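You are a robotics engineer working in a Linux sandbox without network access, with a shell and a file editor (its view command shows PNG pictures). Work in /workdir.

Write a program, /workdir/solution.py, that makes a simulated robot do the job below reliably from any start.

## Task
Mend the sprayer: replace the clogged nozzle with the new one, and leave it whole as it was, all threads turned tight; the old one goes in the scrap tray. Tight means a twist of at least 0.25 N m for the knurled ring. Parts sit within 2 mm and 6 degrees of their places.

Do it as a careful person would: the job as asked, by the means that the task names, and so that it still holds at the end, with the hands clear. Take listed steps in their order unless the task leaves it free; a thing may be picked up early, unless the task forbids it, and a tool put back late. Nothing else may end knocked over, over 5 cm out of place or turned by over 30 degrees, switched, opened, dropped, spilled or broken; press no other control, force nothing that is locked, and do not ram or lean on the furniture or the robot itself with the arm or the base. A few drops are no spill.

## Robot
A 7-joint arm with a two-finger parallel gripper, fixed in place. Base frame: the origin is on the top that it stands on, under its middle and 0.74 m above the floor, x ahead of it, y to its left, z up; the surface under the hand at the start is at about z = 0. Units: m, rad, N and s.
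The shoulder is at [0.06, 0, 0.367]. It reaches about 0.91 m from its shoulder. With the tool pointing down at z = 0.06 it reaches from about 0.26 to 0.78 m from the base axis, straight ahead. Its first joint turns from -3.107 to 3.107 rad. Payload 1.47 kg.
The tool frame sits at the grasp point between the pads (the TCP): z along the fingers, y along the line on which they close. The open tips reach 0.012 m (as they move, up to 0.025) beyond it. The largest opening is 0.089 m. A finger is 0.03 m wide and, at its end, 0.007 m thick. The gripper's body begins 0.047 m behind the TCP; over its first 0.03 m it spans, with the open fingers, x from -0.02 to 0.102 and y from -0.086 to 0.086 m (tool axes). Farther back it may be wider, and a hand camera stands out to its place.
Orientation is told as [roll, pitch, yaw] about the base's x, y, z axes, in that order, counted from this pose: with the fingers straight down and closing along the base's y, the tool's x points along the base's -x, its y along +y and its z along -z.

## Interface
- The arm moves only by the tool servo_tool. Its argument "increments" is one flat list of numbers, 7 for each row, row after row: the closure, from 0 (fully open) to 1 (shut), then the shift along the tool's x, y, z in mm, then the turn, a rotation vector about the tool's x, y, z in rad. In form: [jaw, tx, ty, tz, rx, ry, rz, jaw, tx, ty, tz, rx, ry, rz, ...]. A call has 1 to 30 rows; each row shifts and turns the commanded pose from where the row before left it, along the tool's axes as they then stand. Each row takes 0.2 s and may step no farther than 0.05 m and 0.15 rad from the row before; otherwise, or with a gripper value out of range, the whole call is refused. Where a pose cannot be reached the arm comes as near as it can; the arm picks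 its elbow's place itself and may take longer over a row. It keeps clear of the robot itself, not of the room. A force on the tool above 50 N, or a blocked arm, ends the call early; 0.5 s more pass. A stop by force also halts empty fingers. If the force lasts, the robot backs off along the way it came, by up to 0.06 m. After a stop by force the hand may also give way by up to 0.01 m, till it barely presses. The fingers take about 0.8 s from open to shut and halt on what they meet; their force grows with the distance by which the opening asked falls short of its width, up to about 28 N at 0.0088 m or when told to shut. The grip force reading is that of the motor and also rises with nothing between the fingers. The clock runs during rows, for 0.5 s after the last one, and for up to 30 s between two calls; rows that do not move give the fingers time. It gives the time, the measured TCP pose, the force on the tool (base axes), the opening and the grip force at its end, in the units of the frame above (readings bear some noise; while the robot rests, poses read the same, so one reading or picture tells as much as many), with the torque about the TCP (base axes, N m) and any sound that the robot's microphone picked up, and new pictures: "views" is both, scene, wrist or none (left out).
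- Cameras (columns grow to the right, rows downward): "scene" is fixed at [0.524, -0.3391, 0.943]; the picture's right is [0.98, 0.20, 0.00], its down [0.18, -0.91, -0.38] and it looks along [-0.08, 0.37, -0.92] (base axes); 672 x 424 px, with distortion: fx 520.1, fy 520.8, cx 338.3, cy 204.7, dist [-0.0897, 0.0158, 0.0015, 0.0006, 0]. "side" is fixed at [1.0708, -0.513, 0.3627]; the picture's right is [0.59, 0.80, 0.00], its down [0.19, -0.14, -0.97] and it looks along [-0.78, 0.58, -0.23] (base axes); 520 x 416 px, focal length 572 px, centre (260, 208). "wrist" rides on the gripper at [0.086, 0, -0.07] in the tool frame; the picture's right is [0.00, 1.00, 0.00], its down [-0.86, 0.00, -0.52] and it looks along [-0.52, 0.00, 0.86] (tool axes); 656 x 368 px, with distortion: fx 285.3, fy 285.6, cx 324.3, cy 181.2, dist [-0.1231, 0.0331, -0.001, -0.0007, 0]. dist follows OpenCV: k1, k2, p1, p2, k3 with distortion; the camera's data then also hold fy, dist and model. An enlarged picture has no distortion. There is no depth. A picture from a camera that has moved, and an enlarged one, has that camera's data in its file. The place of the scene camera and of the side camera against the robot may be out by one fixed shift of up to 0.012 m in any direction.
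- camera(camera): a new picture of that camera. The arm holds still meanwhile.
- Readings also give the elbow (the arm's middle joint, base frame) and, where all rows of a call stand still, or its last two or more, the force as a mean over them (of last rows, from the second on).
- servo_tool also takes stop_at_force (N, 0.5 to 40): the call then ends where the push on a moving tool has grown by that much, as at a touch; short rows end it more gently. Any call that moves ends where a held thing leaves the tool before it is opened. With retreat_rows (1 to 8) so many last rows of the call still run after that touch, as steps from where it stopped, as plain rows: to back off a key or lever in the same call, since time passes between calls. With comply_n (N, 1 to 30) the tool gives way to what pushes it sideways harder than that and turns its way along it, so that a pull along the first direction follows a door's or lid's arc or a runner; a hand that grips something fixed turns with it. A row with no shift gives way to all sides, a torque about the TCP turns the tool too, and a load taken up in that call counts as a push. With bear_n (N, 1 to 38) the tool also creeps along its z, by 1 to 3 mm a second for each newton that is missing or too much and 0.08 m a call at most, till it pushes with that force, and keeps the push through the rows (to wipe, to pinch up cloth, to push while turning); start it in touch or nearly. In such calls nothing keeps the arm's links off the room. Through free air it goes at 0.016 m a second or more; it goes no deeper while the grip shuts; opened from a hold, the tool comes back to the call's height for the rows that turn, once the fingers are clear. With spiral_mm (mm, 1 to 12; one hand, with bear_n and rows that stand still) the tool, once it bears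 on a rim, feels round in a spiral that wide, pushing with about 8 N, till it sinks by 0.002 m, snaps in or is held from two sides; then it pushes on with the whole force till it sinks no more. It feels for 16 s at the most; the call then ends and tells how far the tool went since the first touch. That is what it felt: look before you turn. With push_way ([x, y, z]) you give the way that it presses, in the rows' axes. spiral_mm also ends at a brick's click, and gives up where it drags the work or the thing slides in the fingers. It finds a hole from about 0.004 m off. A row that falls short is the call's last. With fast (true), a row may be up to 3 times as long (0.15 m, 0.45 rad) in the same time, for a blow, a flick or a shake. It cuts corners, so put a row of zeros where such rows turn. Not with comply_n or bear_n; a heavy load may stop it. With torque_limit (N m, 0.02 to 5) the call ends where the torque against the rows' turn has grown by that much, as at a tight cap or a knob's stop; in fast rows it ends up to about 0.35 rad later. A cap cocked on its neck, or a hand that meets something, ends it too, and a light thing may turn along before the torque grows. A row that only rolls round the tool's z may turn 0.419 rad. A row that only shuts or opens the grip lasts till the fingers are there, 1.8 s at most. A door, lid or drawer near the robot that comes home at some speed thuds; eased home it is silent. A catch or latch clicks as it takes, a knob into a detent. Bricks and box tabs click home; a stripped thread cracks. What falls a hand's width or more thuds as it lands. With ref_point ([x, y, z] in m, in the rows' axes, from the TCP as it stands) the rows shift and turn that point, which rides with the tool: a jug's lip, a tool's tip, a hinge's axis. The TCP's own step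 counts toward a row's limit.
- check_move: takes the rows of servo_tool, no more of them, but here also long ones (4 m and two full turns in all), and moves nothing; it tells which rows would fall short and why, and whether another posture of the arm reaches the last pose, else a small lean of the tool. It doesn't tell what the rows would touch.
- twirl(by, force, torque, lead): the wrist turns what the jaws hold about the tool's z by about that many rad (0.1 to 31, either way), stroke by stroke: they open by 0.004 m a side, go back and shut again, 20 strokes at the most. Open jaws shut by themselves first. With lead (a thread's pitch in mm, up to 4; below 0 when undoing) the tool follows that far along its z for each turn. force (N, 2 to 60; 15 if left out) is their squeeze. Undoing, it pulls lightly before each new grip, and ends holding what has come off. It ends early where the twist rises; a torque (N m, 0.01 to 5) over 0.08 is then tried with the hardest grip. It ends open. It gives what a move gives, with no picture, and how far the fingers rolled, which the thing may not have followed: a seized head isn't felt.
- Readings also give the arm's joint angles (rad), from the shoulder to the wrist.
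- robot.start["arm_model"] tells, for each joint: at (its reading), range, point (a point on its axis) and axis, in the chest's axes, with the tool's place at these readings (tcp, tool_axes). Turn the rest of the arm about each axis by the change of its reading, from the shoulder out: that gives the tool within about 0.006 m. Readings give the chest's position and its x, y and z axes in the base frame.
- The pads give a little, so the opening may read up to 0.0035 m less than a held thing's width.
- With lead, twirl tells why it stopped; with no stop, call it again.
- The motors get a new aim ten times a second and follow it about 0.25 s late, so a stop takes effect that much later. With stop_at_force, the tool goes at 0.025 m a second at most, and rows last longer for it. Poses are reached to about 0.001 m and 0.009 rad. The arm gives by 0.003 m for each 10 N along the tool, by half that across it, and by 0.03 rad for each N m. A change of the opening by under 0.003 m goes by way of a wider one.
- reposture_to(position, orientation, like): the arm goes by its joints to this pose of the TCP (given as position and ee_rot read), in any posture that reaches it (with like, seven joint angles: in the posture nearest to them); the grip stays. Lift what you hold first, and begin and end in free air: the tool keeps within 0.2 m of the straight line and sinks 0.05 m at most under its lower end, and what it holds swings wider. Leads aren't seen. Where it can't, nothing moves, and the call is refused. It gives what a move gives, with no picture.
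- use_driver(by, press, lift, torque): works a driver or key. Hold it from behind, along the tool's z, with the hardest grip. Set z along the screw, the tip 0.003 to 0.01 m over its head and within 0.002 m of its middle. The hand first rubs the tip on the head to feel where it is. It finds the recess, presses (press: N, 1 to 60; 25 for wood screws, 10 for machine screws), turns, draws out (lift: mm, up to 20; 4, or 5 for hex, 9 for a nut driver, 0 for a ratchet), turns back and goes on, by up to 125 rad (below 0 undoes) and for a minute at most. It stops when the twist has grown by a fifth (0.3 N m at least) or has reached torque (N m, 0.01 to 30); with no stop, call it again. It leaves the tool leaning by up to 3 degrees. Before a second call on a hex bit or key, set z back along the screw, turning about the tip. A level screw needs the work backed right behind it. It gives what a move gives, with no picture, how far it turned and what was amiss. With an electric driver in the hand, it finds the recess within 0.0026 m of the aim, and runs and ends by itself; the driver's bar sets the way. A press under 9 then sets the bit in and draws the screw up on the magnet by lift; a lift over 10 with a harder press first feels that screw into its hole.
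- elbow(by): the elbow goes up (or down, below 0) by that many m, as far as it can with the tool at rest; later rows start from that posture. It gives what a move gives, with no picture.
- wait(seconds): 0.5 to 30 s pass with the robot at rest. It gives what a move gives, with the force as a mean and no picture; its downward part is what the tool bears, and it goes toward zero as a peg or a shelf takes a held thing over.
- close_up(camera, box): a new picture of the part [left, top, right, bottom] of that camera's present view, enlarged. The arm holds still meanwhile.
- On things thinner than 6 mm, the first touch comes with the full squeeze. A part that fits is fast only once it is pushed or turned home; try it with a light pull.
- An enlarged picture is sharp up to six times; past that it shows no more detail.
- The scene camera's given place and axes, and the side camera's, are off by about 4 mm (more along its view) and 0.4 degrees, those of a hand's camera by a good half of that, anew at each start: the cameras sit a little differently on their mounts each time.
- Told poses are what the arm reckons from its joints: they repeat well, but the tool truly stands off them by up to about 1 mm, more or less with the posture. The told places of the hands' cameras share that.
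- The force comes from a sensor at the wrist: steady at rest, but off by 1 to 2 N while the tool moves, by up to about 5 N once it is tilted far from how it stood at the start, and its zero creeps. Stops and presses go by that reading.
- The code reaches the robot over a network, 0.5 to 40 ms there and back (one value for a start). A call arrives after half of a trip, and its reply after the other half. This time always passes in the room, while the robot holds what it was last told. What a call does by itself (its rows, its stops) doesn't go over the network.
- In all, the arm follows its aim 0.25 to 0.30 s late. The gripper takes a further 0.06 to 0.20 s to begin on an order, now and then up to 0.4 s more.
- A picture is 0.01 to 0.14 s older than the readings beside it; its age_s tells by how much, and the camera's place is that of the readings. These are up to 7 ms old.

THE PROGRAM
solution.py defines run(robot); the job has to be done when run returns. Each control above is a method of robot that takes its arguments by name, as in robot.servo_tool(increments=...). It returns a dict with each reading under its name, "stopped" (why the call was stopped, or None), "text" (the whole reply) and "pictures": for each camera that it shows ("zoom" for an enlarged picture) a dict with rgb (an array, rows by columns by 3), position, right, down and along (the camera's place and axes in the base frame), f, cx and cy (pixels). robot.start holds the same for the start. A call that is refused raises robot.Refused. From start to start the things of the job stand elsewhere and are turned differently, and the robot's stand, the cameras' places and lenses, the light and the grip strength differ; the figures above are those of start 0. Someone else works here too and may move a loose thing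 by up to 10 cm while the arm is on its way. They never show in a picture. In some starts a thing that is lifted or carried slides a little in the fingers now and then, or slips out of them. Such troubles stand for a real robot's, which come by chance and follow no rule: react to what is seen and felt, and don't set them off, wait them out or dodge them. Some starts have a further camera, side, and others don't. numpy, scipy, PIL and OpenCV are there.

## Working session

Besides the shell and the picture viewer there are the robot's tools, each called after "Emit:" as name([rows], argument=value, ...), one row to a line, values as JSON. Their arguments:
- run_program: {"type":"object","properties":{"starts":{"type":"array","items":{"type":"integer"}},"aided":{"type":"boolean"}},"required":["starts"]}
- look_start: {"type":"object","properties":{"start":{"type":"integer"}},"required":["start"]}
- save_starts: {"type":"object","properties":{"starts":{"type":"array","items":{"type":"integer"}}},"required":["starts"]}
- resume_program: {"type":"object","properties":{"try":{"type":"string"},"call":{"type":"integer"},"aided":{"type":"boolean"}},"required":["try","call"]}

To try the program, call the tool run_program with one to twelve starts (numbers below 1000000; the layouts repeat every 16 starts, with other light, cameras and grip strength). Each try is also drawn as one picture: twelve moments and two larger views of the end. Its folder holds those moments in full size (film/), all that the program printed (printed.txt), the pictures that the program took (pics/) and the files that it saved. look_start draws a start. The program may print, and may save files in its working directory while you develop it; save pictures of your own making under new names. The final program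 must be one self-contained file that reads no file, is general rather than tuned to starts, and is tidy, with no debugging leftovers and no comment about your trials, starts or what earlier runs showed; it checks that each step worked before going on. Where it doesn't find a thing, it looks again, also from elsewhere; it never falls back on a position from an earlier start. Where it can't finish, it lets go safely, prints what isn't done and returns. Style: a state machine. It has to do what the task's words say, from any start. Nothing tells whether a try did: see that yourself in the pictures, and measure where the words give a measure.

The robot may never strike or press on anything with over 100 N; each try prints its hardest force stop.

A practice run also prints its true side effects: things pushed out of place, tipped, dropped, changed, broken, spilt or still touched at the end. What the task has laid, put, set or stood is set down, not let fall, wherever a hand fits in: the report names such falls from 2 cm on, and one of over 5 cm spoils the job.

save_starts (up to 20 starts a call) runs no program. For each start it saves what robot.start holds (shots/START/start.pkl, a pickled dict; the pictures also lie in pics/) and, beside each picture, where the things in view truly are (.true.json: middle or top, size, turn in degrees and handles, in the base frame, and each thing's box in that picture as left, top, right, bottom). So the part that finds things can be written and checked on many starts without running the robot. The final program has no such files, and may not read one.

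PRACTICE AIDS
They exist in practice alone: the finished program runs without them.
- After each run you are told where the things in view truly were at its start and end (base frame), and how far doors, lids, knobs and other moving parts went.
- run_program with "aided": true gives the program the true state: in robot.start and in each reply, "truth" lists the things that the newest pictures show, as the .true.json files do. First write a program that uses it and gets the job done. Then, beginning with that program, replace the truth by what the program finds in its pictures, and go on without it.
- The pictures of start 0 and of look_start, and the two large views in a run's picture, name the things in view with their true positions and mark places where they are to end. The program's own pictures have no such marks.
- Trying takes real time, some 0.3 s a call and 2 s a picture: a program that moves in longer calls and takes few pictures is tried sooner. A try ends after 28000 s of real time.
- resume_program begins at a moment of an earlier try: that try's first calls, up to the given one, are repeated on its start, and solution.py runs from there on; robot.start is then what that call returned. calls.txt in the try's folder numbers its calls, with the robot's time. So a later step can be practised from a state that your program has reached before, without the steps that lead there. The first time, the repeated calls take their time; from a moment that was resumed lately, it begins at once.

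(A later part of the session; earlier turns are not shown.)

```bash
cd /workdir; cat src/50_bench* src/60_scout*
```

```text
# ---------------------------------------------------------------- planning

FINGER_ROOM = 0.012
STAND_OFF = 0.06
OUTWARD_LEAN, INWARD_LEAN = 60 * DEG, 45 * DEG
# Where a slanting hand may take a part on its pads: (from their middle, from their tips), best first.
PAD_PLACES = MM * np.array([(0, 8), (0, 5), (-5, 5), (5, 5), (-7, 5), (7, 5), (-9, 4), (9, 4)])


@dataclass
class Hold:
    """A part between the fingers: its pose in the hand's frame, and how wide it is there."""
    part: Part
    pose: Pose
    width: float
    is_straight: bool


def lean_of(hand):
    return angle_between(hand.axis, -UP)


def is_comfortable(hand):
    """A hand may lean far only in the arm's own plane, and never winds its wrist to the stop."""
    sideways, inward, spin = to_polar(hand)[3:]
    if lean_of(hand) < 31 * DEG:
        return abs(spin) < MAX_SPIN
    return abs(sideways) < 22 * DEG and abs(spin) < 30 * DEG and -OUTWARD_LEAN - DEG < inward < INWARD_LEAN + 2 * DEG


def lowest_tip(hand, opening):
    corners = [(x, y, tip_reach(opening)) for x in (-0.015, 0.015) for y in (-opening / 2 - 0.007, opening / 2 + 0.007)]
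    return hand(corners)[:, 2].min()


def slanting_grips(part, pose):
    """Hand poses that take the part by its waist from all sides, each with its angle to the part's axis."""
    width = 2 * part.shape.high[0]
    floor = pose(part.shape.points)[:, 2].min()
    upward = pose.R.T @ UP
    level = pose.spun(math.atan2(upward[1], upward[0]))
    for side in map(level.spun, all_round(24)):
        if abs(side.R[2, 1]) > math.sin(31 * DEG):
            continue
        for pitch in np.arange(-60, 61, 15) * DEG:
            slant = wrap(math.atan2(side.R[2, 0], side.R[2, 2]) + pitch)
            waist = side * Pose(part.waist * UP, turn_y(slant) @ FINGERS_DOWN)
            hands = (waist * Pose([-x, 0, depth - tip_reach(width)]) for x, depth in PAD_PLACES)
            hand = next((hand for hand in hands if lowest_tip(hand, width) > floor + 1.5 * MM), None)
            if hand:
                yield hand, slant


def grips(part, pose):
    """Ways to take a part, as (cost, hand, hold). The nearer to upright it can be set down, the cheaper."""
    if pose.tilt < 25 * DEG:
        for angle in all_round(24):
            hand = pose.spun(angle) * Pose(part.grip * UP, FINGERS_DOWN)
            yield 0.0, hand, Hold(part, hand.inverse() * pose, part.width, True)
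    for hand, slant in slanting_grips(part, pose):
        cost = 1 + 0.5 * lean_of(hand)
        if part is not OLD_NOZZLE:
            stands_up = -OUTWARD_LEAN < slant < INWARD_LEAN + 8 * DEG
            lies_down = abs(abs(slant) - part.lying) < INWARD_LEAN + 5 * DEG
            cost += 0.6 * abs(slant) + 0.2 * (slant < 0) + (0 if stands_up else 2 if lies_down else 4)
        yield cost, hand, Hold(part, hand.inverse() * pose, 2 * part.shape.high[0], False)


def placings(hold, spot):
    """Ways to set a held part down at a spot, as (cost, hand). Upright is cheapest, except for scrap."""
    part, bearing = hold.part, math.atan2(*(spot[:2] - SHOULDER)[::-1])
    jaws = hold.pose.R[1]
    for tilt, count in ((0, 24), (8 * DEG, 2), (part.lying, 2), (math.pi, 24)):
        for heading, side in itertools.product(bearing + all_round(count), (1, -1)):
            spin = side * math.pi / 2 - math.atan2(jaws[1], jaws[0])
            hand = resting(part.shape, *spot[:2], tilt, heading, spin, spot[2]) * hold.pose.inverse()
            hand = hand.shifted(UP * max(0, spot[2] + 2 * MM - lowest_tip(hand, hold.width)))
            yield lean_of(hand) + (0 if part is OLD_NOZZLE else 3 * tilt), hand


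class Bench:
    """What stands where, and where there is room."""

    def __init__(self):
        self.poses = {}
        self.room = self.rim = None

    def map_table(self, views):
        cells = np.dstack([GRID, 0 * GRID[..., 0]])
        bare = np.any([view.colour_at(cells) == TABLE for view in views], 0)
        labels = cv2.connectedComponents(bare.astype(np.uint8), connectivity=4)[1]
        bare = labels == np.bincount(labels[bare]).argmax()
        self.room = GRID_STEP * cv2.distanceTransform(bare.astype(np.uint8), cv2.DIST_L2, 5)
        self.rim = ConvexHull(GRID[bare]).equations

    def is_on_table(self, point):
        return (self.rim @ [*point[:2], 1]).max() < 0

    def seat(self, part):
        return self.poses[SPRAYER].shifted(part.seat * UP)

    def solids(self, but=None):
        solids = [(thing.shape, pose) for thing, pose in self.poses.items() if thing is not but]
        return [*solids, (BODY, self.poses[SPRAYER]), (BOSS, self.poses[SPRAYER]), (STAND, Pose())]

    def floor_at(self, point, but):
        """The height of whatever is topmost at a place."""
        heights = np.arange(0.5, 150) * MM
        line = np.c_[np.tile(point[:2], (len(heights), 1)), heights]
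        filled = np.any([shape.distance(pose.local(line)) < 0 for shape, pose in self.solids(but)], 0)
        return (heights[filled] + 0.5 * MM).max(initial=0.0)

    def gaps(self, hand, opening, hold=None, but=None):
        """The distance from the hand, with what it holds, to each thing; the table's comes last."""
        moving = [(hand_shape(round(opening, 3)), hand), (WRIST, from_polar(*to_polar(hand)[:5]))]
        if hold:
            moving.append((hold.part.shape, hand * hold.pose))
        return np.array([min(gap(*mover, *solid) for mover in moving)
                         for solid in [*self.solids(but), (TABLE_TOP, Pose())]])

    def route(self, start, end, opening, hold):
        """Up, across at the lowest safe height, and down; as polar places."""
        def least(hand):
            return self.gaps(hand, opening, hold).min()

        wanted = min(0.02, least(from_polar(*start)), least(from_polar(*end))) - MM
        for height in max(start[2], end[2]) + np.arange(0, 0.36, 0.025):
            across = [np.r_[place[:2], height, place[3:]] for place in (start, end)]
            if all(least(hand) > wanted for hand in trace(across, 0.02)):
                return [*across, end]
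        raise Trouble("there is no free way for the hand")

    def with_room(self, options, spin, but=None):
        """Of (cost, hand, opening, extra), those that fit, as (hand, opening, extra); tight ones cost more."""
        waiting = [(cost + 0.05 * abs(to_polar(hand)[5] - spin), k, False, hand, opening, extra)
                   for k, (cost, hand, opening, extra) in enumerate(options) if is_comfortable(hand)]
        heapq.heapify(waiting)
        while waiting:
            cost, k, is_checked, hand, opening, extra = heapq.heappop(waiting)
            if is_checked:
                yield hand, opening, extra
                continue
            gaps = np.min([self.gaps(hand.shifted(-back * hand.axis), opening, but=but)
                           for back in (0, STAND_OFF / 2, STAND_OFF)], 0)
            if gaps.min() > MM:
                heapq.heappush(waiting, (cost + 60 * (0.012 - gaps[:-1]).clip(0).sum(), k, True, hand, opening, extra))

    def viewpoints(self, point):
        """Hand poses, as (cost, hand), from which the camera sees a point close by."""
        reach, bearing = to_polar(Pose(point, FINGERS_DOWN))[:2]
        screens = [(BODY, self.poses[SPRAYER]), (LEAFLET, self.poses[LEAFLET_STAND]), (STAND, Pose())]
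        around = point + marks([12], [12], 8)
        for rise, spin in itertools.product((0.085, 0.13, 0.2), np.linspace(-2.5, 2.5, 17)):
            hand = from_polar(np.clip(reach, 0.225, 0.68), bearing, point[2] + rise, spin=spin)
            eye = hand(CAMERA_MOUNT.p)
            hidden = np.any([shape.hides(pose.local(around), pose.local(eye)) for shape, pose in screens], 0)
            yield 10 * rise + 2 * hidden.mean(), hand

    def free_spot(self, for_turning):
        """A bare spot near the sprayer; for turning a part over, one with room for a hand that leans far."""
        spots = np.c_[GRID[::2, ::2].reshape(-1, 2), np.zeros(self.room[::2, ::2].size)]
        room = np.min([self.room[::2, ::2].ravel(),
                       *(shape.distance(pose.local(spots + 0.01 * UP)) for shape, pose in self.solids())], 0)
        reach = np.linalg.norm(spots[:, :2] - SHOULDER, axis=1)
        cost = np.linalg.norm(spots - self.poses[SPRAYER].p, axis=1) + 4 * (0.085 - room).clip(0)
        usable = (room > 0.035) & (reach > (0.46 if for_turning else 0.27)) & (reach < 0.58)
        for spot in spots[usable][np.argsort(cost[usable])]:
            place = to_polar(Pose(spot, FINGERS_DOWN))[:2]
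            if not for_turning or all(self.gaps(from_polar(*place, 0.03, 0, lean), 0.06)[:-1].min() > 0.02
                                      for lean in (-OUTWARD_LEAN, 0, INWARD_LEAN)):
                return spot
        raise Trouble("there is no room on the table")


class Mover:
    """Takes the hand from place to place, clear of everything on the bench."""

    def __init__(self, arm, bench):
        self.arm, self.bench, self.hold = arm, bench, None

    def _route(self, hand, opening):
        return self.bench.route(self.arm.polar, to_polar(hand), opening, self.hold)

    def travel(self, hand, opening=FULL_OPENING):
        if not self.hold:
            self.arm.open_to(min(opening, self.arm.opening), unless_within=0.004)
        self.arm.follow(self._route(hand, self.hold.width if self.hold else opening))
        if not self.hold:
            self.arm.open_to(opening, unless_within=0.004)

    def travel_to_best(self, options, back, but=None):
        """Chooses among (cost, hand, opening, extra) and goes to back(hand); gives the hand and the extra."""
        for hand, opening, extra in itertools.islice(self.bench.with_room(options, self.arm.polar[5], but), 40):
            if self.arm.can_follow([*self._route(back(hand), opening), to_polar(hand)]):
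                self.travel(back(hand), opening)
                return hand, extra
        raise Trouble("the hand cannot get there")

    def back_off(self):
        self.arm.go(behind(self.arm.aim))

    def let_go(self):
        """Takes the load off the part, opens a little and backs off; gives the part's pose."""
        self.arm.unload()
        pose = self.arm.pose * self.hold.pose
        self.arm.open_to(self.hold.width + FINGER_ROOM)
        self.bench.poses[self.hold.part], self.hold = pose, None
        self.back_off()


def behind(hand):
    return hand.shifted(-STAND_OFF * hand.axis)


def above(hand):
    return hand.shifted(STAND_OFF * UP)


# ---------------------------------------------------------------- finding things

SURE, LIKELY = 0.5, 0.33
LOOK_OPENING = 0.06
SURVEY_BEARINGS = np.array([0.9, 0.45, 0, -0.45, -0.9])


def upright(pose):
    return Pose(pose.p, shortest_turn(pose.axis, UP) @ pose.R)


def resting_poses(part, point, floor):
    """The ways in which a part can come to rest at a place."""
    spins = all_round(4) / 2 if part.has_horns else [0]
    rests = [(0, 0), (math.pi, 0), *((part.lying, heading) for heading in all_round(36))]
    return [resting(part.shape, *point[:2], tilt, heading, spin, floor) for tilt, heading in rests for spin in spins]


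def middle_of(part, pose):
    return pose(part.shape.middle)


def recognise(view, part, expected, guesses, others):
    """The part's pose in one view, or None. It is tried where expected first, then each guess anywhere."""
    def judged(pose):
        pose, support = refine([view], part.shape, pose, others, shift=[0.004] * 3, tilt=0.15)
        if part.has_horns and support > LIKELY / 2:
            pose, support = max((refine([view], part.shape, pose.spun(angle), others, reaches=(8, 4, 2))
                                 for angle in wrap(all_round(12) / 2, math.pi)), key=lambda fitted: fitted[1])
        return support * min(1, colour_share(view, part, pose) / 0.15), pose

    found = [judged(expected)]
    if found[0][0] < SURE:
        found += map(judged, best_matches(view, part, [expected, *guesses], 8))
    score, pose = max(found, key=lambda judgement: judgement[0])
    return pose if score > LIKELY else None


class Scout:
    """Finds things with the hand camera and notes them on the bench."""

    def __init__(self, camera, mover):
        self.camera, self.mover, self.arm, self.bench = camera, mover, mover.arm, mover.bench

    def survey(self, reach=0.40, shift=0.0):
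        """Pictures of the whole table, from high above it."""
        self.arm.follow([np.r_[self.arm.polar[:2], 0.42, self.arm.polar[3:]]])
        self.arm.open_to(FULL_OPENING)
        views = []
        for bearing in SURVEY_BEARINGS * math.copysign(1, self.arm.polar[1]) + shift:
            self.arm.follow([np.array([reach, bearing, 0.40, 0, -0.5, 0])])
            views.append(self.camera.look())
        return views

    def note_fixtures(self, views, fixtures):
        """The leaflet comes first, since its pictures would pass for the things themselves."""
        for view in views:
            view.camera = view.tool * self.camera.mount
            view.name_colours(self.camera.table)
        for fixture in (LEAFLET_STAND, *fixtures):
            pose = locate(views, fixture) or self.bench.poses.get(fixture)
            if pose:
                self.bench.poses[fixture] = pose
            elif fixture is not NOZZLE_BLOCK:
                raise Trouble(f"the {fixture.name} is not to be seen")
            if fixture is LEAFLET_STAND:
                for view in views:
                    view.blank(LEAFLET, pose)

    def calibrate(self):
        """Looks at the sprayer from all sides, to learn its exact place and how the camera is mounted."""
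        guess = self.bench.poses[SPRAYER]
        place = to_polar(Pose(guess.p, FINGERS_DOWN))[:2]
        views = []
        for height, spin in ((0.3, 0), (0.2, 1.3), (0.2, 2.5), (0.165, 0.6), (0.2, 0), (0.2, -1.3), (0.2, -2.5),
                             (0.165, -1.9)):
            self.mover.travel(from_polar(*place, height, spin=spin))
            views.append(self.camera.look_at(guess.p + 0.06 * UP, 0.32) if height > 0.25 else
                         self.camera.look_at(guess.p + 0.115 * UP))

        def mount(n):
            return CAMERA_MOUNT * Pose(n[:3], turn(n[3:6]))

        def model(n):
            for view in views:
                view.camera = view.tool * mount(n)
            sprayer = guess.shifted([*n[6:8], 0]).spun(n[8])
            return [(PLATE, sprayer), (RING, sprayer.shifted(RING_HOME * UP)),
                    (CAP, sprayer.shifted([*n[9:11], AIR_CAP.seat]).spun(n[11]))]

        spread = [0.003] * 3 + [0.005] * 3 + [0.004, 0.004, 0.05, 0.0005, 0.0005, 0.05]
        numbers, support = fit(views, model, spread, [(BODY, guess)], (32, 24, 20, 16, 12, 8, 5, 3, 2, 2))
        if support < 0.25:
            raise Trouble("the sprayer does not look as expected")
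        self.camera.mount = mount(numbers)
        for thing, (_, pose) in zip((SPRAYER, KNURLED_RING, AIR_CAP), model(numbers)):
            self.bench.poses[thing] = pose

    def sightings(self, views, part):
        """Places on the table where the views show the part's colour, the largest patch first."""
        alike = [(thing.shape, pose) for thing, pose in self.bench.poses.items()
                 if thing is not part and set(thing.colours) & set(part.colours)]
        alike += [(shape, self.bench.poses[SPRAYER]) for shape in (BODY, BOSS)]
        found = sorted((patch for view in views for patch in patches(view, part, alike)), key=lambda patch: -patch[1])
        return [point for point, _ in found if self.bench.is_on_table(point)]

    def leads(self, part, last):
        """Places at which to look for a part that is no longer where it was, from near to far."""
        reach, bearing = to_polar(Pose(last, FINGERS_DOWN))[:2]
        self.mover.travel(from_polar(np.clip(reach - 0.03, 0.3, 0.55), bearing, 0.32, inward=-0.4))
        yield from sorted(self.sightings([self.camera.look()], part), key=lambda point: length(point - last))[:4]
        sprayer = self.bench.poses[SPRAYER]
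        yield sprayer.p + 0.125 * UP
        views = self.survey()
        self.note_fixtures(views, (SCRAP_TRAY, NOZZLE_BLOCK))
        yield from self.sightings(views, part)[:12]
        yield from sprayer(np.r_[marks([0], [45], 25), marks([52], [32], 25)])
        yield from self.bench.poses[SCRAP_TRAY](marks([35], [22], 15))

    def _close_view(self, part, point, other=None):
        """A close picture of a point, from another side than the other picture."""
        options = [(cost, hand, LOOK_OPENING, None) for cost, hand in self.bench.viewpoints(point)
                   if other is None or 1.1 < abs(wrap(hand.yaw - other.tool.yaw)) < 2.3]
        self.mover.travel_to_best(options, lambda hand: hand, but=part)
        return self.camera.look_at(point)

    def _measure_at(self, part, expected):
        """The part's pose from two close pictures that agree, or None if it is not there."""
        others = self.bench.solids(part)
        views, poses = [], []
        for _ in range(5):
            point = middle_of(part, expected)
            views = [*views[-1:], self._close_view(part, point, *views[-1:])]
            guesses = resting_poses(part, point, self.bench.floor_at(point, part))
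            expected = recognise(views[-1], part, expected, guesses, others)
            if expected is None:
                return None
            poses = [*poses[-1:], expected]
            meeting, miss = meeting_point(views, [middle_of(part, pose) for pose in poses])
            if len(views) == 2 and miss < 0.003:
                pose, support = max((refine(views, part.shape, pose.shifted(meeting - middle_of(part, pose)), others)
                                     for pose in poses), key=lambda fitted: fitted[1])
                if support > LIKELY and pose.tilt < 3 * DEG:
                    return refine(views, part.shape, upright(pose), others, tilt=0)[0]
                if support > LIKELY:
                    return pose
        return None

    def measure(self, part):
        """Finds the part, where it was or else by a search, and notes its exact pose."""
        was = self.bench.poses[part]
        pose, tried = self._measure_at(part, was), []
        leads = self.leads(part, middle_of(part, was))
        while pose is None:
            point = next(leads, None)
            if point is None:
                raise Trouble(f"the {part.name} is not to be found")
            if all(length(point - other) > 0.025 for other in tried) and length(point[:2] - SHOULDER) < 0.76:
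                tried.append(point)
                pose = self._measure_at(part, Pose(point - part.shape.middle))
        if part.has_horns and pose.R[:, 0] @ was.R[:, 0] < 0:
            pose = pose.spun(math.pi)
        self.bench.poses[part] = pose
        return pose

    def between_fingers(self, hold):
        """How the part really lies in the hand's frame, or None if it is not seen there."""
        part, hand = hold.part, self.arm.pose
        expected = hand * hold.pose
        middle = middle_of(part, hold.pose)
        guesses = [hand * Pose(middle, turn_y(pitch)) * Pose(-middle) * hold.pose
                   for pitch in np.arange(-30, 31, 7.5) * DEG]
        view = self.camera.look_at(middle_of(part, expected), 0.11)
        pose = recognise(view, part, expected, guesses, self.bench.solids(part))
        return pose and hand.inverse() * pose

    def follow_tray(self):
        """Hovers by the tray until two pictures agree on its place."""
        for _ in range(5):
            was = self.bench.poses[SCRAP_TRAY]
            reach, bearing = to_polar(Pose(was.p, FINGERS_DOWN))[:2]
            self.mover.travel(from_polar(min(reach, 0.64), bearing, 0.2, spin=1.2))
            view = self.camera.look()
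            view.blank(LEAFLET, self.bench.poses[LEAFLET_STAND])
            if self.mover.hold:
                view.blank(self.mover.hold.part.shape, self.arm.pose * self.mover.hold.pose)
            self.bench.poses[SCRAP_TRAY] = locate([view], SCRAP_TRAY) or was
            if self.bench.poses[SCRAP_TRAY] is not was and length(self.bench.poses[SCRAP_TRAY].p - was.p) < 0.008:
                return self.bench.poses[SCRAP_TRAY]
        raise Trouble("the scrap tray is not to be seen")
```

```bash
cd /workdir; cat src/70_job*; cat dev/rec.py dev/watch.py dev/build.sh dev/common.py
```

```text
# ---------------------------------------------------------------- the job

ASIDE, IN_TRAY, ON_SPRAYER = "set aside", "put in the scrap tray", "fitted"
MOVES = [(KNURLED_RING, ASIDE), (AIR_CAP, ASIDE), (BAFFLE_RING, ASIDE), (OLD_NOZZLE, IN_TRAY),
         (NEW_NOZZLE, ON_SPRAYER), (BAFFLE_RING, ON_SPRAYER), (AIR_CAP, ON_SPRAYER), (KNURLED_RING, ON_SPRAYER)]
TIGHT = 0.4
CAP_TOLERANCE = 3 * DEG
MAX_GRIPS, MAX_TIGHTENINGS, MAX_TROUBLES = 10, 8, 14


class GiveUp(Exception):
    """The job cannot be finished."""


class Job:
    """The state machine; each state does one step and returns the next state.

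    survey > calibrate > for each move: (look > grip > [unscrew] > lift > carry > fit or put_down > look)
    > tighten > check_top > [turn_cap > tighten] > check_scrap > finish. Trouble leads through recover.
    """

    def __init__(self, robot):
        self.robot = robot
        self.arm, self.bench = Arm(robot), Bench()
        self.camera, self.mover = Camera(robot, self.arm), Mover(self.arm, self.bench)
        self.scout = Scout(self.camera, self.mover)
        self.moves = list(MOVES)
        self.views = []
        self.resume = self.survey
        self.target = self.cap_home = None
        self.cap_lead = 0.0
        self.is_tight = False
        self.grips = self.tightenings = self.troubles = 0

    @property
    def part(self):
        return self.moves[0][0]

    @property
    def goal(self):
        return self.moves[0][1]

    def run(self):
        state = self.survey
        while state:
            try:
                state = state()
            except (Trouble, self.robot.Refused) as trouble:
                print(f"Trouble in {state.__name__}: {trouble}.")
                self.troubles += 1
                state = self.recover if self.troubles <= MAX_TROUBLES else self.abandon("too much went wrong")
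            except GiveUp as reason:
                state = self.abandon(reason)

    def survey(self):
        again = len(self.views) // len(SURVEY_BEARINGS)
        if again > 3:
            raise GiveUp("the things for the job were not all found")
        self.views += self.scout.survey((0.40, 0.32, 0.48, 0.36)[again], (0, 0.22, -0.22, 0.11)[again])
        self.camera.table = table_tone(self.views)
        self.scout.note_fixtures(self.views, (SPRAYER, SCRAP_TRAY, NOZZLE_BLOCK))
        self.bench.map_table(self.views)
        for part in (OLD_NOZZLE, BAFFLE_RING, AIR_CAP, KNURLED_RING):
            self.bench.poses[part] = self.bench.seat(part)
        sightings = self.scout.sightings(self.views, NEW_NOZZLE)
        if not sightings:
            raise Trouble("the new nozzle is not to be seen")
        self.bench.poses[NEW_NOZZLE] = resting(NOZZLE, *sightings[0][:2])
        return self.calibrate

    def calibrate(self):
        self.scout.calibrate()
        self.scout.note_fixtures(self.views, (SCRAP_TRAY, NOZZLE_BLOCK))
        for part in (OLD_NOZZLE, BAFFLE_RING):
            self.bench.poses[part] = self.bench.seat(part)
        self.cap_home = self.bench.poses[AIR_CAP].yaw
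        self.resume = self.look
        return self.look

    def look(self):
        """Measures the part of the present move, and goes on to the next move once it is at its goal."""
        if not self.is_at_goal(self.part, self.goal, self.scout.measure(self.part)):
            return self.grip
        self.moves.pop(0)
        self.grips = 0
        self.resume = self.look if self.moves else self.tighten
        return self.resume

    def is_at_goal(self, part, goal, pose):
        if goal == ASIDE:
            return length((middle_of(part, pose) - self.bench.seat(part).p)[:2]) > 0.08
        if goal == IN_TRAY:
            inside = self.bench.poses[SCRAP_TRAY].local(middle_of(part, pose))
            return (abs(inside) < [0.07, 0.05, 0.03]).all()
        off = pose.p - self.bench.seat(part).p
        slack = 3 * MM if part is KNURLED_RING else 1.5 * MM
        return length(off[:2]) < 1.5 * MM and abs(off[2]) < slack and pose.tilt < 4 * DEG

    def reach_round(self, part, options):
        """Brings the open fingers round the part by the best of the grips, and sees that it is still there."""
        hand, hold = self.mover.travel_to_best(
            [(cost, hand, hold.width + FINGER_ROOM, hold) for cost, hand, hold in options], behind, but=part)
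        if self.arm.feel(hand, 8):
            raise Trouble(f"something is in the way of the {part.name}")
        self.arm.settle(hand)
        hold.pose = self.arm.pose.inverse() * self.bench.poses[part]
        seen = self.scout.between_fingers(hold)
        if seen is None or length(middle_of(part, seen) - middle_of(part, hold.pose)) > 4 * MM:
            raise Trouble(f"the {part.name} has moved")
        return hold

    def close_on(self, hold):
        self.arm.open_to(0)
        if not self.arm.is_holding or abs(self.arm.opening - hold.width) > 4 * MM:
            raise Trouble(f"the fingers missed the {hold.part.name}")
        hold.pose.p[1] -= middle_of(hold.part, hold.pose)[1]

    def grip(self):
        self.grips += 1
        if self.grips > MAX_GRIPS:
            raise GiveUp(f"the {self.part.name} would not be {self.goal}")
        pose = self.bench.poses[self.part]
        hold = self.reach_round(self.part, grips(self.part, pose))
        self.close_on(hold)
        if self.part is KNURLED_RING and length(pose.p - self.bench.seat(self.part).p) < 0.008 and pose.p[2] < 0.1:
            self.unscrew()
        self.mover.hold = hold
        return self.lift

    def unscrew(self):
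        for _ in range(6):
            self.arm.twirl(-31)
            if self.arm.is_holding:
                self.arm.open_to(0)
                return
        raise Trouble("the knurled ring does not come off")

    def lift(self):
        was = self.bench.poses.pop(self.part)
        if self.arm.feel(above(self.arm.aim), 12):
            self.mover.let_go()
            raise Trouble(f"the {self.part.name} is caught")
        return self.carry

    def carry(self):
        """Takes the part over its goal, or over a free spot if it must be gripped afresh first."""
        hold, is_fitted = self.mover.hold, self.goal == ON_SPRAYER and self.mover.hold.is_straight
        if is_fitted:
            options = self.seatings(hold)
        elif self.goal == IN_TRAY:
            tray = self.scout.follow_tray()
            options = [(cost + 3 * length(spot[:2] - SHOULDER), hand) for spot in tray(marks([0, 25], [0], 4))
                       for cost, hand in placings(hold, spot)]
        else:
            options = placings(hold, self.bench.free_spot(for_turning=lean_of(hold.pose.inverse()) > 31 * DEG))
        self.target, _ = self.mover.travel_to_best(
            [(cost, hand, hold.width + FINGER_ROOM, None) for cost, hand in options], above)
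        if self.has_slid(hold):
            hold.is_straight = False
            return self.carry
        return self.fit if is_fitted else self.put_down

    def seatings(self, hold):
        seat = self.bench.seat(hold.part)
        angles = wrap(self.cap_home - seat.yaw) + all_round(2) if hold.part.has_horns else all_round(24)
        return [(2 * k * hold.part.has_horns, seat.spun(angle) * hold.pose.inverse()) for k, angle in enumerate(angles)]

    def has_slid(self, hold):
        seen = self.scout.between_fingers(hold)
        if seen is None:
            return hold.is_straight
        moved = length(middle_of(hold.part, seen) - middle_of(hold.part, hold.pose))
        turned = length(turn_of(hold.pose.R.T @ seen.R)[:3 if hold.part.has_horns else 2])
        if moved < 2 * MM and turned < 4 * DEG:
            return False
        hold.pose = seen
        return True

    def fit(self):
        part, seated = self.part, self.target

        def foot():
            return (self.arm.pose * self.mover.hold.pose).p[2]

        at_mouth = seated.shifted((part.mouth - part.seat + 4 * MM) * UP)
        if not self.arm.feel(at_mouth, 5):
            self.arm.settle(at_mouth)
            self.arm.feel(seated.shifted(-2 * MM * UP), 4, 0.002)
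        if foot() > part.seat + 1.5 * MM:
            self.arm.bear(6, comply_n=1)
        if foot() > part.mouth:
            self.arm.bear(8, spiral_mm=3)
        if foot() > part.mouth:
            raise Trouble(f"the {part.name} does not go on")
        self.mover.let_go()
        return self.look

    def put_down(self):
        if self.arm.feel(self.target.shifted(0.01 * UP), 5):
            raise Trouble("something is in the way")
        self.arm.feel(self.target.shifted(-0.008 * UP), 2.5, 0.0012)
        self.mover.let_go()
        return self.look

    def straight_grips(self, part, pose):
        return [option for option in grips(part, pose) if option[2].is_straight]

    def reach_round_ring(self):
        on_axis = self.bench.poses[SPRAYER].shifted(self.bench.poses[KNURLED_RING].p[2] * UP)
        self.reach_round(KNURLED_RING, self.straight_grips(KNURLED_RING, on_axis))

    def leave_ring(self):
        self.bench.poses[KNURLED_RING].p[2] = self.arm.pose.p[2] - KNURLED_RING.grip
        self.arm.open_to(LOOK_OPENING)
        self.mover.back_off()

    def tighten(self):
        self.resume = self.check_top
        self.tightenings += 1
        self.reach_round_ring()
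        for _ in range(5):
            reason = self.arm.twirl(31, torque=TIGHT)
            if reason:
                self.is_tight = "torque asked" in reason
                break
        self.leave_ring()
        return self.check_top

    def check_top(self):
        """The ring must be tight and right down, and must not have dragged the cap round."""
        is_down = self.scout.measure(KNURLED_RING).p[2] < RING_HOME + 1.5 * MM
        cap_error = wrap(self.scout.measure(AIR_CAP).yaw - self.cap_home, math.pi)
        if self.is_tight and is_down and abs(cap_error) < CAP_TOLERANCE:
            self.resume = self.check_scrap
            return self.check_scrap
        if self.tightenings >= MAX_TIGHTENINGS:
            raise GiveUp("the ring would not tighten with the cap straight")
        if not self.is_tight:
            return self.tighten
        self.is_tight = False
        if not is_down:
            self.moves = [(KNURLED_RING, ASIDE), (AIR_CAP, ON_SPRAYER), (KNURLED_RING, ON_SPRAYER)]
            self.resume = self.look
            return self.look
        self.cap_lead = float(np.clip(self.cap_lead - cap_error, -15 * DEG, 15 * DEG)) * (self.tightenings > 1)
        return self.turn_cap

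    def turn_cap(self):
        """Slackens the ring and turns the cap back, a little further by what tightening will drag it."""
        self.reach_round_ring()
        self.arm.twirl(-1.5)
        self.leave_ring()
        pose = self.scout.measure(AIR_CAP)
        angle = wrap(self.cap_home + self.cap_lead - pose.yaw, math.pi)
        options = [(cost, hand, hold) for cost, hand, hold in self.straight_grips(AIR_CAP, pose.shifted(4.5 * MM * UP))
                   if is_comfortable(hand.spun(-angle))]
        hold = self.reach_round(AIR_CAP, options)
        self.close_on(hold)
        self.mover.hold = hold
        self.arm.go(self.arm.aim.spun(-angle))
        self.mover.let_go()
        return self.tighten

    def check_scrap(self):
        self.scout.follow_tray()
        if self.is_at_goal(OLD_NOZZLE, IN_TRAY, self.scout.measure(OLD_NOZZLE)):
            return self.finish
        self.moves = [(OLD_NOZZLE, IN_TRAY)]
        self.resume = self.look
        return self.grip

    def finish(self):
        self.arm.go(Pose([*self.arm.aim.p[:2], 0.3], self.arm.aim.R))
        print("The sprayer is mended.")

    def recover(self):
        hold = self.mover.hold
        if hold and self.arm.is_holding and self.moves:
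            hold.is_straight = False
            self.arm.go(above(self.arm.aim))
            return self.carry
        if hold:
            self.bench.poses[hold.part] = self.last_seen(hold)
            self.mover.hold = None
        if self.arm.jaw == 1:
            self.arm.open_to(self.arm.opening + FINGER_ROOM)
        if self.arm.aim.p[2] < 0.25:
            self.mover.back_off()
        return self.resume

    def last_seen(self, hold):
        point = self.arm.pose.p
        return resting(hold.part.shape, *point[:2], floor=self.bench.floor_at(point, hold.part))

    def abandon(self, reason):
        print(f"Giving up: {reason}.")


def run(robot):
    Job(robot).run()


import pickle, sys, time, traceback
np.set_printoptions(precision=4, suppress=True, linewidth=200)
class Recorder:
    """dev only: logs calls, keeps pictures with readings and truth"""
    def __init__(s, robot):
        s._r = robot; s.start = robot.start; s.Refused = robot.Refused; s.last = robot.start; s.n = 0; s.k = 0; s.truth = {}; s.tag = ''
        s.note(robot.start)
    def note(s, r):
        for t in r.get('truth') or []: s.truth.setdefault(t['name'], {}).update(t)
    def __getattr__(s, name):
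        def call(**k):
            r = getattr(s._r, name)(**k); s.k += 1; s.note(r)
            if name in ('camera', 'close_up'):
                p = list(r['pictures'].values())[0]
                pickle.dump(dict(pic=p, pose=(s.last['position'], s.last['ee_rot']), opening=s.last['opening'], truth=r.get('truth'), tag=s.tag), open('v%03d.pkl' % s.n, 'wb'))
                print('      #%d pic v%03d %s' % (s.k, s.n, s.tag)); s.n += 1
            elif name == 'check_move':
                if 'would fall short' in r: print('      #%d short' % s.k, str(r['would fall short'])[:150])
            else:
                s.last = r; o = {a: b for a, b in k.items() if a != 'increments'}
                print('      #%d %s%s %s t%.0f p%s r%s F%s T%s op %s/%s j7 %.2f %s %s %s' % (s.k, name[:5], len(k.get('increments', [])) // 7 or '', o or '', r['time_s'], r['position'], r['ee_rot'], r['contact_force'], r['wrist_torque'][2], r['opening'], r['finger_force'], r['joint angles'][6], r.get('fingers rolled', ''), r['stopped'] or '', r.get('sound', '')))
            return r
        return call
def logged(main):
    def run(robot):
        out = sys.stdout; sys.stdout = open('log.txt', 'w', buffering=1)
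        try: main(Recorder(robot))
        except Exception: traceback.print_exc(file=sys.stdout); out.write(traceback.format_exc()[-600:])
        sys.stdout.close(); sys.stdout = out
        L = [l for l in open('log.txt') if l.startswith('!')]
        print(''.join(L)[-700:])
    return run


def _tr(robot, name):
    t = robot.truth.get(name) or {}
    return t.get('centre'), t.get('yaw'), t.get('tilt')
def _wrap_states(robot):
    for name in 'survey calibrate look grip lift carry fit put_down tighten check_top turn_cap check_scrap finish recover unscrew'.split():
        def deco(f, name=name):
            @functools.wraps(f)
            def g(self):
                robot.tag = name + ' ' + (self.part.name if self.moves else ''); t0 = time.process_time()
                print('==', robot.tag, self.moves[0][1] if self.moves else '', 'call', robot.k)
                try: return f(self)
                except Exception as e:
                    print('! #%d %s: %r' % (robot.k, robot.tag, e)); raise
            return g
        if hasattr(Job, name): setattr(Job, name, deco(getattr(Job, name)))
    m0 = Scout.measure
    def measure(self, part):
        p = m0(self, part); c, yaw, tilt = _tr(robot, part.name)
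        err = ((middle_of(part, p) - c) * 1000).round(1) if c else None
        print('   measured', part.name, (p.p * 1000).round(1), 'tilt %.1f yaw %.1f' % (p.tilt / DEG, p.yaw / DEG), 'err', err, 'true', yaw, tilt)
        if not os.path.exists('mount.pkl'): pickle.dump((self.camera.mount.p, self.camera.mount.R, self.camera.table), open('mount.pkl', 'wb'))
        return p
    Scout.measure = measure
    b0 = Scout.between_fingers
    def between(self, hold):
        p = b0(self, hold); c, yaw, tilt = _tr(robot, hold.part.name)
        if p is None: print('! #%d not seen between fingers' % robot.k); return p
        m = middle_of(hold.part, hold.pose)
        print('   in hand: expected', (m * 1000).round(1), 'seen off', ((middle_of(hold.part, p) - m) * 1000).round(1), (turn_of(p.R @ hold.pose.R.T) / DEG).round(1), 'true off', ((self.arm.pose.local(c) - m) * 1000).round(1) if c else None)
        return p
    Scout.between_fingers = between
    global recognise
    r0 = recognise
    def recognise(view, part, expected, guesses, others):
        t0 = time.process_time(); p = r0(view, part, expected, guesses, others)
        print('   recognise', part.name, p and 'sup %.2f col %.2f tilt %.0f' % (refine([view], part.shape, p, others, reaches=(2,))[1], colour_share(view, part, p), p.tilt / DEG), '%.1fs' % (time.process_time() - t0))
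        return p
import os
@logged
def run(robot):
    _wrap_states(robot)
    job = Job(robot); job.run()
    print('! end: moves left', len(job.moves), 'tight', job.is_tight, 'tightenings', job.tightenings, 'troubles', job.troubles, 'pics', robot.n)
#!/bin/bash
# usage: dev/build.sh [dev files...]  -> solution.py
cd /workdir; cat src/*.py "$@" > solution.py; python3 -m py_compile solution.py && wc -l solution.py
import glob, pickle, sys, os
import numpy as np
np.set_printoptions(precision=2, suppress=True, linewidth=200)
for _f in sorted(glob.glob('/workdir/src/*.py')):
    exec(compile(open(_f).read(), _f, 'exec'))
def load(f, mount=None, usecam=False):
    k = pickle.load(open(f, 'rb'))
    v = View(k['pic'], k['pose'][0], k['opening'], mount or CAMERA_MOUNT)
    v.d = k['pic']['position'] - v.tool(CAMERA_MOUNT.p)
    v.truth = {t['name']: t for t in k.get('truth') or []}; v.name = f
    return v
def draw(view, model, up=2, others=(), gamma=0.8):
    im = cv2.resize((255*(view.rgb/255)**gamma).astype(np.uint8), None, fx=up, fy=up, interpolation=cv2.INTER_CUBIC)
    for k, (shape, pose) in enumerate(model):
        _, px, _ = view.outline(shape, pose, [*model[:k], *model[k+1:], *others])
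        for u in px:
            cv2.circle(im, tuple(int(x) for x in np.round((u + 0.5) * up - 0.5)), 1, (0, 255, 255), -1)
    return im
def sheet(ims, cols=2, out='/tmp/m.png', scale=1.0):
    from PIL import Image
    h = max(m.shape[0] for m in ims); w = max(m.shape[1] for m in ims)
    W = np.zeros((h*((len(ims)+cols-1)//cols), w*min(cols, len(ims)), 3), np.uint8)
    for i, m in enumerate(ims): W[(i//cols)*h:(i//cols)*h+m.shape[0], (i%cols)*w:(i%cols)*w+m.shape[1]] = m
    if scale != 1: W = cv2.resize(W, None, fx=scale, fy=scale, interpolation=cv2.INTER_AREA)
    Image.fromarray(W).save(out)
```

```bash
cd /workdir; wc runs/013_start0/log.txt; grep -v '^      #' runs/013_start0/log.txt | cut -c1-170
```

```text
  383  5291 33876 runs/013_start0/log.txt
== survey knurled ring set aside call 0
== calibrate knurled ring set aside call 11
== look knurled ring set aside call 27
   recognise knurled ring sup 0.81 col 0.51 tilt 0 0.0s
   recognise knurled ring sup 0.84 col 0.51 tilt 0 0.0s
   measured knurled ring [325.2  24.9  91.1] tilt 0.0 yaw -0.2 err [ 0.2 -0.1  0.6] true 0.0 0
== grip knurled ring set aside call 34
   recognise knurled ring sup 0.81 col 0.36 tilt 0 0.0s
   in hand: expected [ 0.3  0.  19. ] seen off [-0.  -0.1 -0.9] [0.  0.1 0. ] true off [-0.2  0.   0.6]
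== unscrew knurled ring set aside call 40
== lift knurled ring set aside call 42
== carry knurled ring set aside call 43
   recognise knurled ring sup 0.84 col 0.40 tilt 0 0.1s
   in hand: expected [ 0.3  0.  19. ] seen off [-0.4 -0.  -0.7] [ 0.1 -0.1 -0. ] true off [-0.4 -0.4  0.4]
== put_down knurled ring set aside call 46
== look knurled ring set aside call 50
   recognise knurled ring sup 0.68 col 0.47 tilt 0 0.0s
   recognise knurled ring sup 0.66 col 0.47 tilt 0 0.0s
   measured knurled ring [ 320.2 -120.1    0.2] tilt 0.0 yaw 140.4 err [ 0.2 -0.1 -0.3] true -36.0 0
== look air cap set aside call 56
   recognise air cap sup 0.77 col 0.96 tilt 0 0.3s
   recognise air cap sup 0.73 col 0.95 tilt 0 0.3s
   measured air cap [325.   24.9 113.8] tilt 0.0 yaw 21.2 err [-0.  -0.1 -0. ] true 21.0 0
== grip air cap set aside call 62
   recognise air cap sup 0.77 col 0.91 tilt 0 0.3s
   in hand: expected [ 0.1 -0.6 17.4] seen off [-0.   0.  -0.6] [-0.  -0.1 -0.3] true off [ 0.  -0.1 -0. ]
== lift air cap set aside call 69
== carry air cap set aside call 70
   recognise air cap sup 0.71 col 0.91 tilt 0 0.3s
   in hand: expected [ 0.1  0.  17.4] seen off [-0.  -0.  -0.5] [-0.2 -0.2  0. ] true off [-0.1 -0.2 -0.4]
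== put_down air cap set aside call 73
== look air cap set aside call 77
   recognise air cap sup 0.79 col 0.94 tilt 0 0.3s
   recognise air cap sup 0.72 col 0.94 tilt 0 0.3s
   measured air cap [ 440.8 -119.6    0. ] tilt 0.0 yaw -2.5 err [-0.1  0.4  0.2] true -2.0 0
== look baffle ring set aside call 84
   recognise baffle ring sup 0.82 col 0.73 tilt 1 0.0s
   recognise baffle ring sup 0.83 col 0.72 tilt 1 0.0s
   measured baffle ring [324.9  24.3 103.7] tilt 0.0 yaw -0.2 err [-0.1  0.3 -0.3] true 22.0 0
== grip baffle ring set aside call 90
   recognise baffle ring sup 0.73 col 0.64 tilt 1 0.0s
   in hand: expected [-0.3 -0.3 21.5] seen off [ 0.1  0.2 -0.9] [-0.   1.4 -0. ] true off [ 0.2 -0.3 -0.3]
== lift baffle ring set aside call 97
== carry baffle ring set aside call 98
   recognise baffle ring sup 0.63 col 0.79 tilt 1 0.0s
   in hand: expected [-0.3  0.  21.5] seen off [-0.6 -0.  -0.2] [-0.1 -1.1  0. ] true off [-0.3 -0.5 -0.9]
== put_down baffle ring set aside call 101
== look baffle ring set aside call 105
   recognise baffle ring sup 0.82 col 0.86 tilt 1 0.0s
   recognise baffle ring sup 0.82 col 0.86 tilt 1 0.0s
   measured baffle ring [ 359.6 -219.7   -0.1] tilt 0.0 yaw -36.2 err [-0.4  0.3 -0.1] true -14.0 0
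== look clogged nozzle put in the scrap tray call 112
   recognise clogged nozzle sup 0.84 col 0.93 tilt 0 0.0s
   recognise clogged nozzle sup 0.84 col 0.92 tilt 0 0.0s
   measured clogged nozzle [324.9  24.8  86.1] tilt 0.0 yaw -0.2 err [-0.1 -0.2  0.2] true 0.0 0
== grip clogged nozzle put in the scrap tray call 118
   recognise clogged nozzle sup 0.69 col 0.83 tilt 0 0.1s
   in hand: expected [ 0.3  0.1 24.5] seen off [ 0.1 -0.3 -0.4] [-0.   0.1  0. ] true off [-0.2  0.   0.2]
== lift clogged nozzle put in the scrap tray call 127
== carry clogged nozzle put in the scrap tray call 128
   recognise clogged nozzle sup 0.73 col 0.83 tilt 0 0.1s
   in hand: expected [ 0.3 -0.  24.5] seen off [ 0.4  0.  -0.7] [-0.  0.  0.] true off [ 0.6  0.1 -0.3]
== put_down clogged nozzle put in the scrap tray call 133
== look clogged nozzle put in the scrap tray call 137
   recognise clogged nozzle sup 0.74 col 0.87 tilt 0 0.0s
   recognise clogged nozzle sup 0.77 col 0.92 tilt 0 0.0s
   measured clogged nozzle [580.9 -14.1   3.8] tilt 0.0 yaw -151.9 err [-0.1 -0.1 -0.1] true -151.0 0
== look new nozzle fitted call 144
   recognise new nozzle sup 0.82 col 0.95 tilt 0 0.5s
   recognise new nozzle sup 0.80 col 0.97 tilt 0 0.0s
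   measured new nozzle [487.1 -20.6  -0.5] tilt 0.0 yaw 0.0 err [ 0.1 -0.6 -0.4] true -143.0 0
== grip new nozzle fitted call 150
   recognise new nozzle sup 0.83 col 0.85 tilt 0 0.1s
   in hand: expected [ 0.3 -0.1 24.5] seen off [ 0.6  0.  -1.5] [ 0.1 -0.2  0. ] true off [ 0.6 -0.1 -0.4]
== lift new nozzle fitted call 157
== carry new nozzle fitted call 158
   recognise new nozzle sup 0.77 col 0.73 tilt 0 0.0s
   in hand: expected [ 0.3  0.  24.5] seen off [ 0.4 -0.  -1.4] [ 0.1  0.  -0. ] true off [ 0.4  0.3 -0.3]
== fit new nozzle fitted call 161
== look new nozzle fitted call 166
   recognise new nozzle sup 0.82 col 0.93 tilt 0 0.0s
   recognise new nozzle sup 0.85 col 0.96 tilt 0 0.0s
   measured new nozzle [324.8  25.   86. ] tilt 0.0 yaw 14.8 err [-0.2  0.   0.1] true -128.0 0
== look baffle ring fitted call 173
   recognise baffle ring sup 0.81 col 0.85 tilt 1 0.0s
   recognise baffle ring sup 0.81 col 0.85 tilt 1 0.0s
   measured baffle ring [ 359.7 -219.7   -0.1] tilt 0.0 yaw -36.2 err [-0.3  0.3 -0.1] true -14.0 0
== grip baffle ring fitted call 179
   recognise baffle ring sup 0.79 col 0.74 tilt 1 0.0s
   in hand: expected [ 0.4  0.1 22. ] seen off [-0.4  0.1 -0. ] [ 0.9  0.6 -0. ] true off [-0.1  0.4 -0.1]
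== lift baffle ring fitted call 186
== carry baffle ring fitted call 187
   recognise baffle ring sup 0.62 col 0.86 tilt 1 0.0s
   in hand: expected [ 0.4 -0.  22. ] seen off [-0.6  0.   0. ] [ 0.3  0.9 -0. ] true off [ 0.  -0.3 -0.2]
== fit baffle ring fitted call 190
== look baffle ring fitted call 195
   recognise baffle ring sup 0.84 col 0.74 tilt 1 0.0s
   recognise baffle ring sup 0.80 col 0.73 tilt 1 0.0s
   measured baffle ring [325.1  25.1 103.7] tilt 0.0 yaw -0.3 err [ 0.2  0.1 -0.3] true 22.0 0
== look air cap fitted call 202
   recognise air cap sup 0.79 col 0.94 tilt 0 0.2s
   recognise air cap sup 0.75 col 0.95 tilt 0 0.3s
   measured air cap [ 441.  -119.5   -0.4] tilt 0.0 yaw -1.8 err [ 0.   0.5 -0.2] true -2.0 0
== grip air cap fitted call 208
   recognise air cap sup 0.72 col 0.89 tilt 0 0.3s
   in hand: expected [ 0.3  0.4 17.8] seen off [ 0.4  0.1 -1.2] [ 0.1  0.1 -0.3] true off [ 0.3  0.3 -0.2]
== lift air cap fitted call 215
== carry air cap fitted call 216
   recognise air cap sup 0.68 col 0.94 tilt 1 0.3s
   in hand: expected [ 0.3 -0.  17.8] seen off [ 0.  -0.1 -1. ] [0.5 0.1 0.2] true off [-0.6  0.4  0.1]
== fit air cap fitted call 219
== look air cap fitted call 224
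   recognise air cap sup 0.73 col 0.95 tilt 0 0.3s
   recognise air cap sup 0.77 col 0.94 tilt 0 0.3s
   measured air cap [325.8  24.9 114. ] tilt 0.0 yaw -0.3 err [-0.2 -0.1  0.1] true -1.0 0
== look knurled ring fitted call 231
   recognise knurled ring sup 0.68 col 0.49 tilt 0 0.0s
   recognise knurled ring sup 0.67 col 0.46 tilt 0 0.0s
   measured knurled ring [ 320.  -120.2    0.1] tilt 0.0 yaw 140.4 err [-0.  -0.2 -0.4] true -36.0 0
== grip knurled ring fitted call 237
   recognise knurled ring sup 0.76 col 0.40 tilt 0 0.1s
   in hand: expected [ 0.1  0.  19.4] seen off [ 0.1 -0.1 -0.8] [-0.   0.1  0. ] true off [ 0.2 -0.1 -0.5]
== lift knurled ring fitted call 243
== carry knurled ring fitted call 244
   recognise knurled ring sup 0.78 col 0.62 tilt 0 0.1s
   in hand: expected [ 0.1  0.  19.4] seen off [ 0. -0. -1.] [ 0.  -0.1 -0. ] true off [-0.2  0.5 -0.4]
== fit knurled ring fitted call 247
== look knurled ring fitted call 252
   recognise knurled ring sup 0.88 col 0.54 tilt 0 0.0s
   recognise knurled ring sup 0.88 col 0.50 tilt 0 0.0s
   measured knurled ring [325.   25.   96.3] tilt 0.0 yaw 164.7 err [-0.  -0.  -0.2] true -11.0 0
== tighten   call 258
   recognise knurled ring sup 0.86 col 0.35 tilt 0 0.1s
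   in hand: expected [-0.5  0.2 18.3] seen off [-0.   0.  -0.7] [-0.1 -0.  -0. ] true off [-0.   0.1 -0.2]
== check_top   call 267
   recognise knurled ring sup 0.85 col 0.48 tilt 0 0.0s
   recognise knurled ring sup 0.85 col 0.45 tilt 0 0.0s
   measured knurled ring [325.   25.   90.9] tilt 0.0 yaw 164.7 err [-0.   0.   0.4] true 153.0 0
   recognise air cap sup 0.74 col 0.65 tilt 0 0.3s
   recognise air cap sup 0.74 col 0.64 tilt 1 0.3s
   measured air cap [325.5  24.7 113.5] tilt 0.0 yaw -1.4 err [ 0.5 -0.3 -0.3] true -1.0 0
== check_scrap   call 279
   recognise clogged nozzle sup 0.84 col 0.87 tilt 0 0.0s
   recognise clogged nozzle sup 0.88 col 0.85 tilt 0 0.0s
   measured clogged nozzle [580.9 -14.2   4. ] tilt 0.0 yaw -151.9 err [-0.1 -0.2  0.1] true -151.0 0
== finish   call 289
The sprayer is mended.
! end: moves left 0 tight True tightenings 1 troubles 0 pics 70
```

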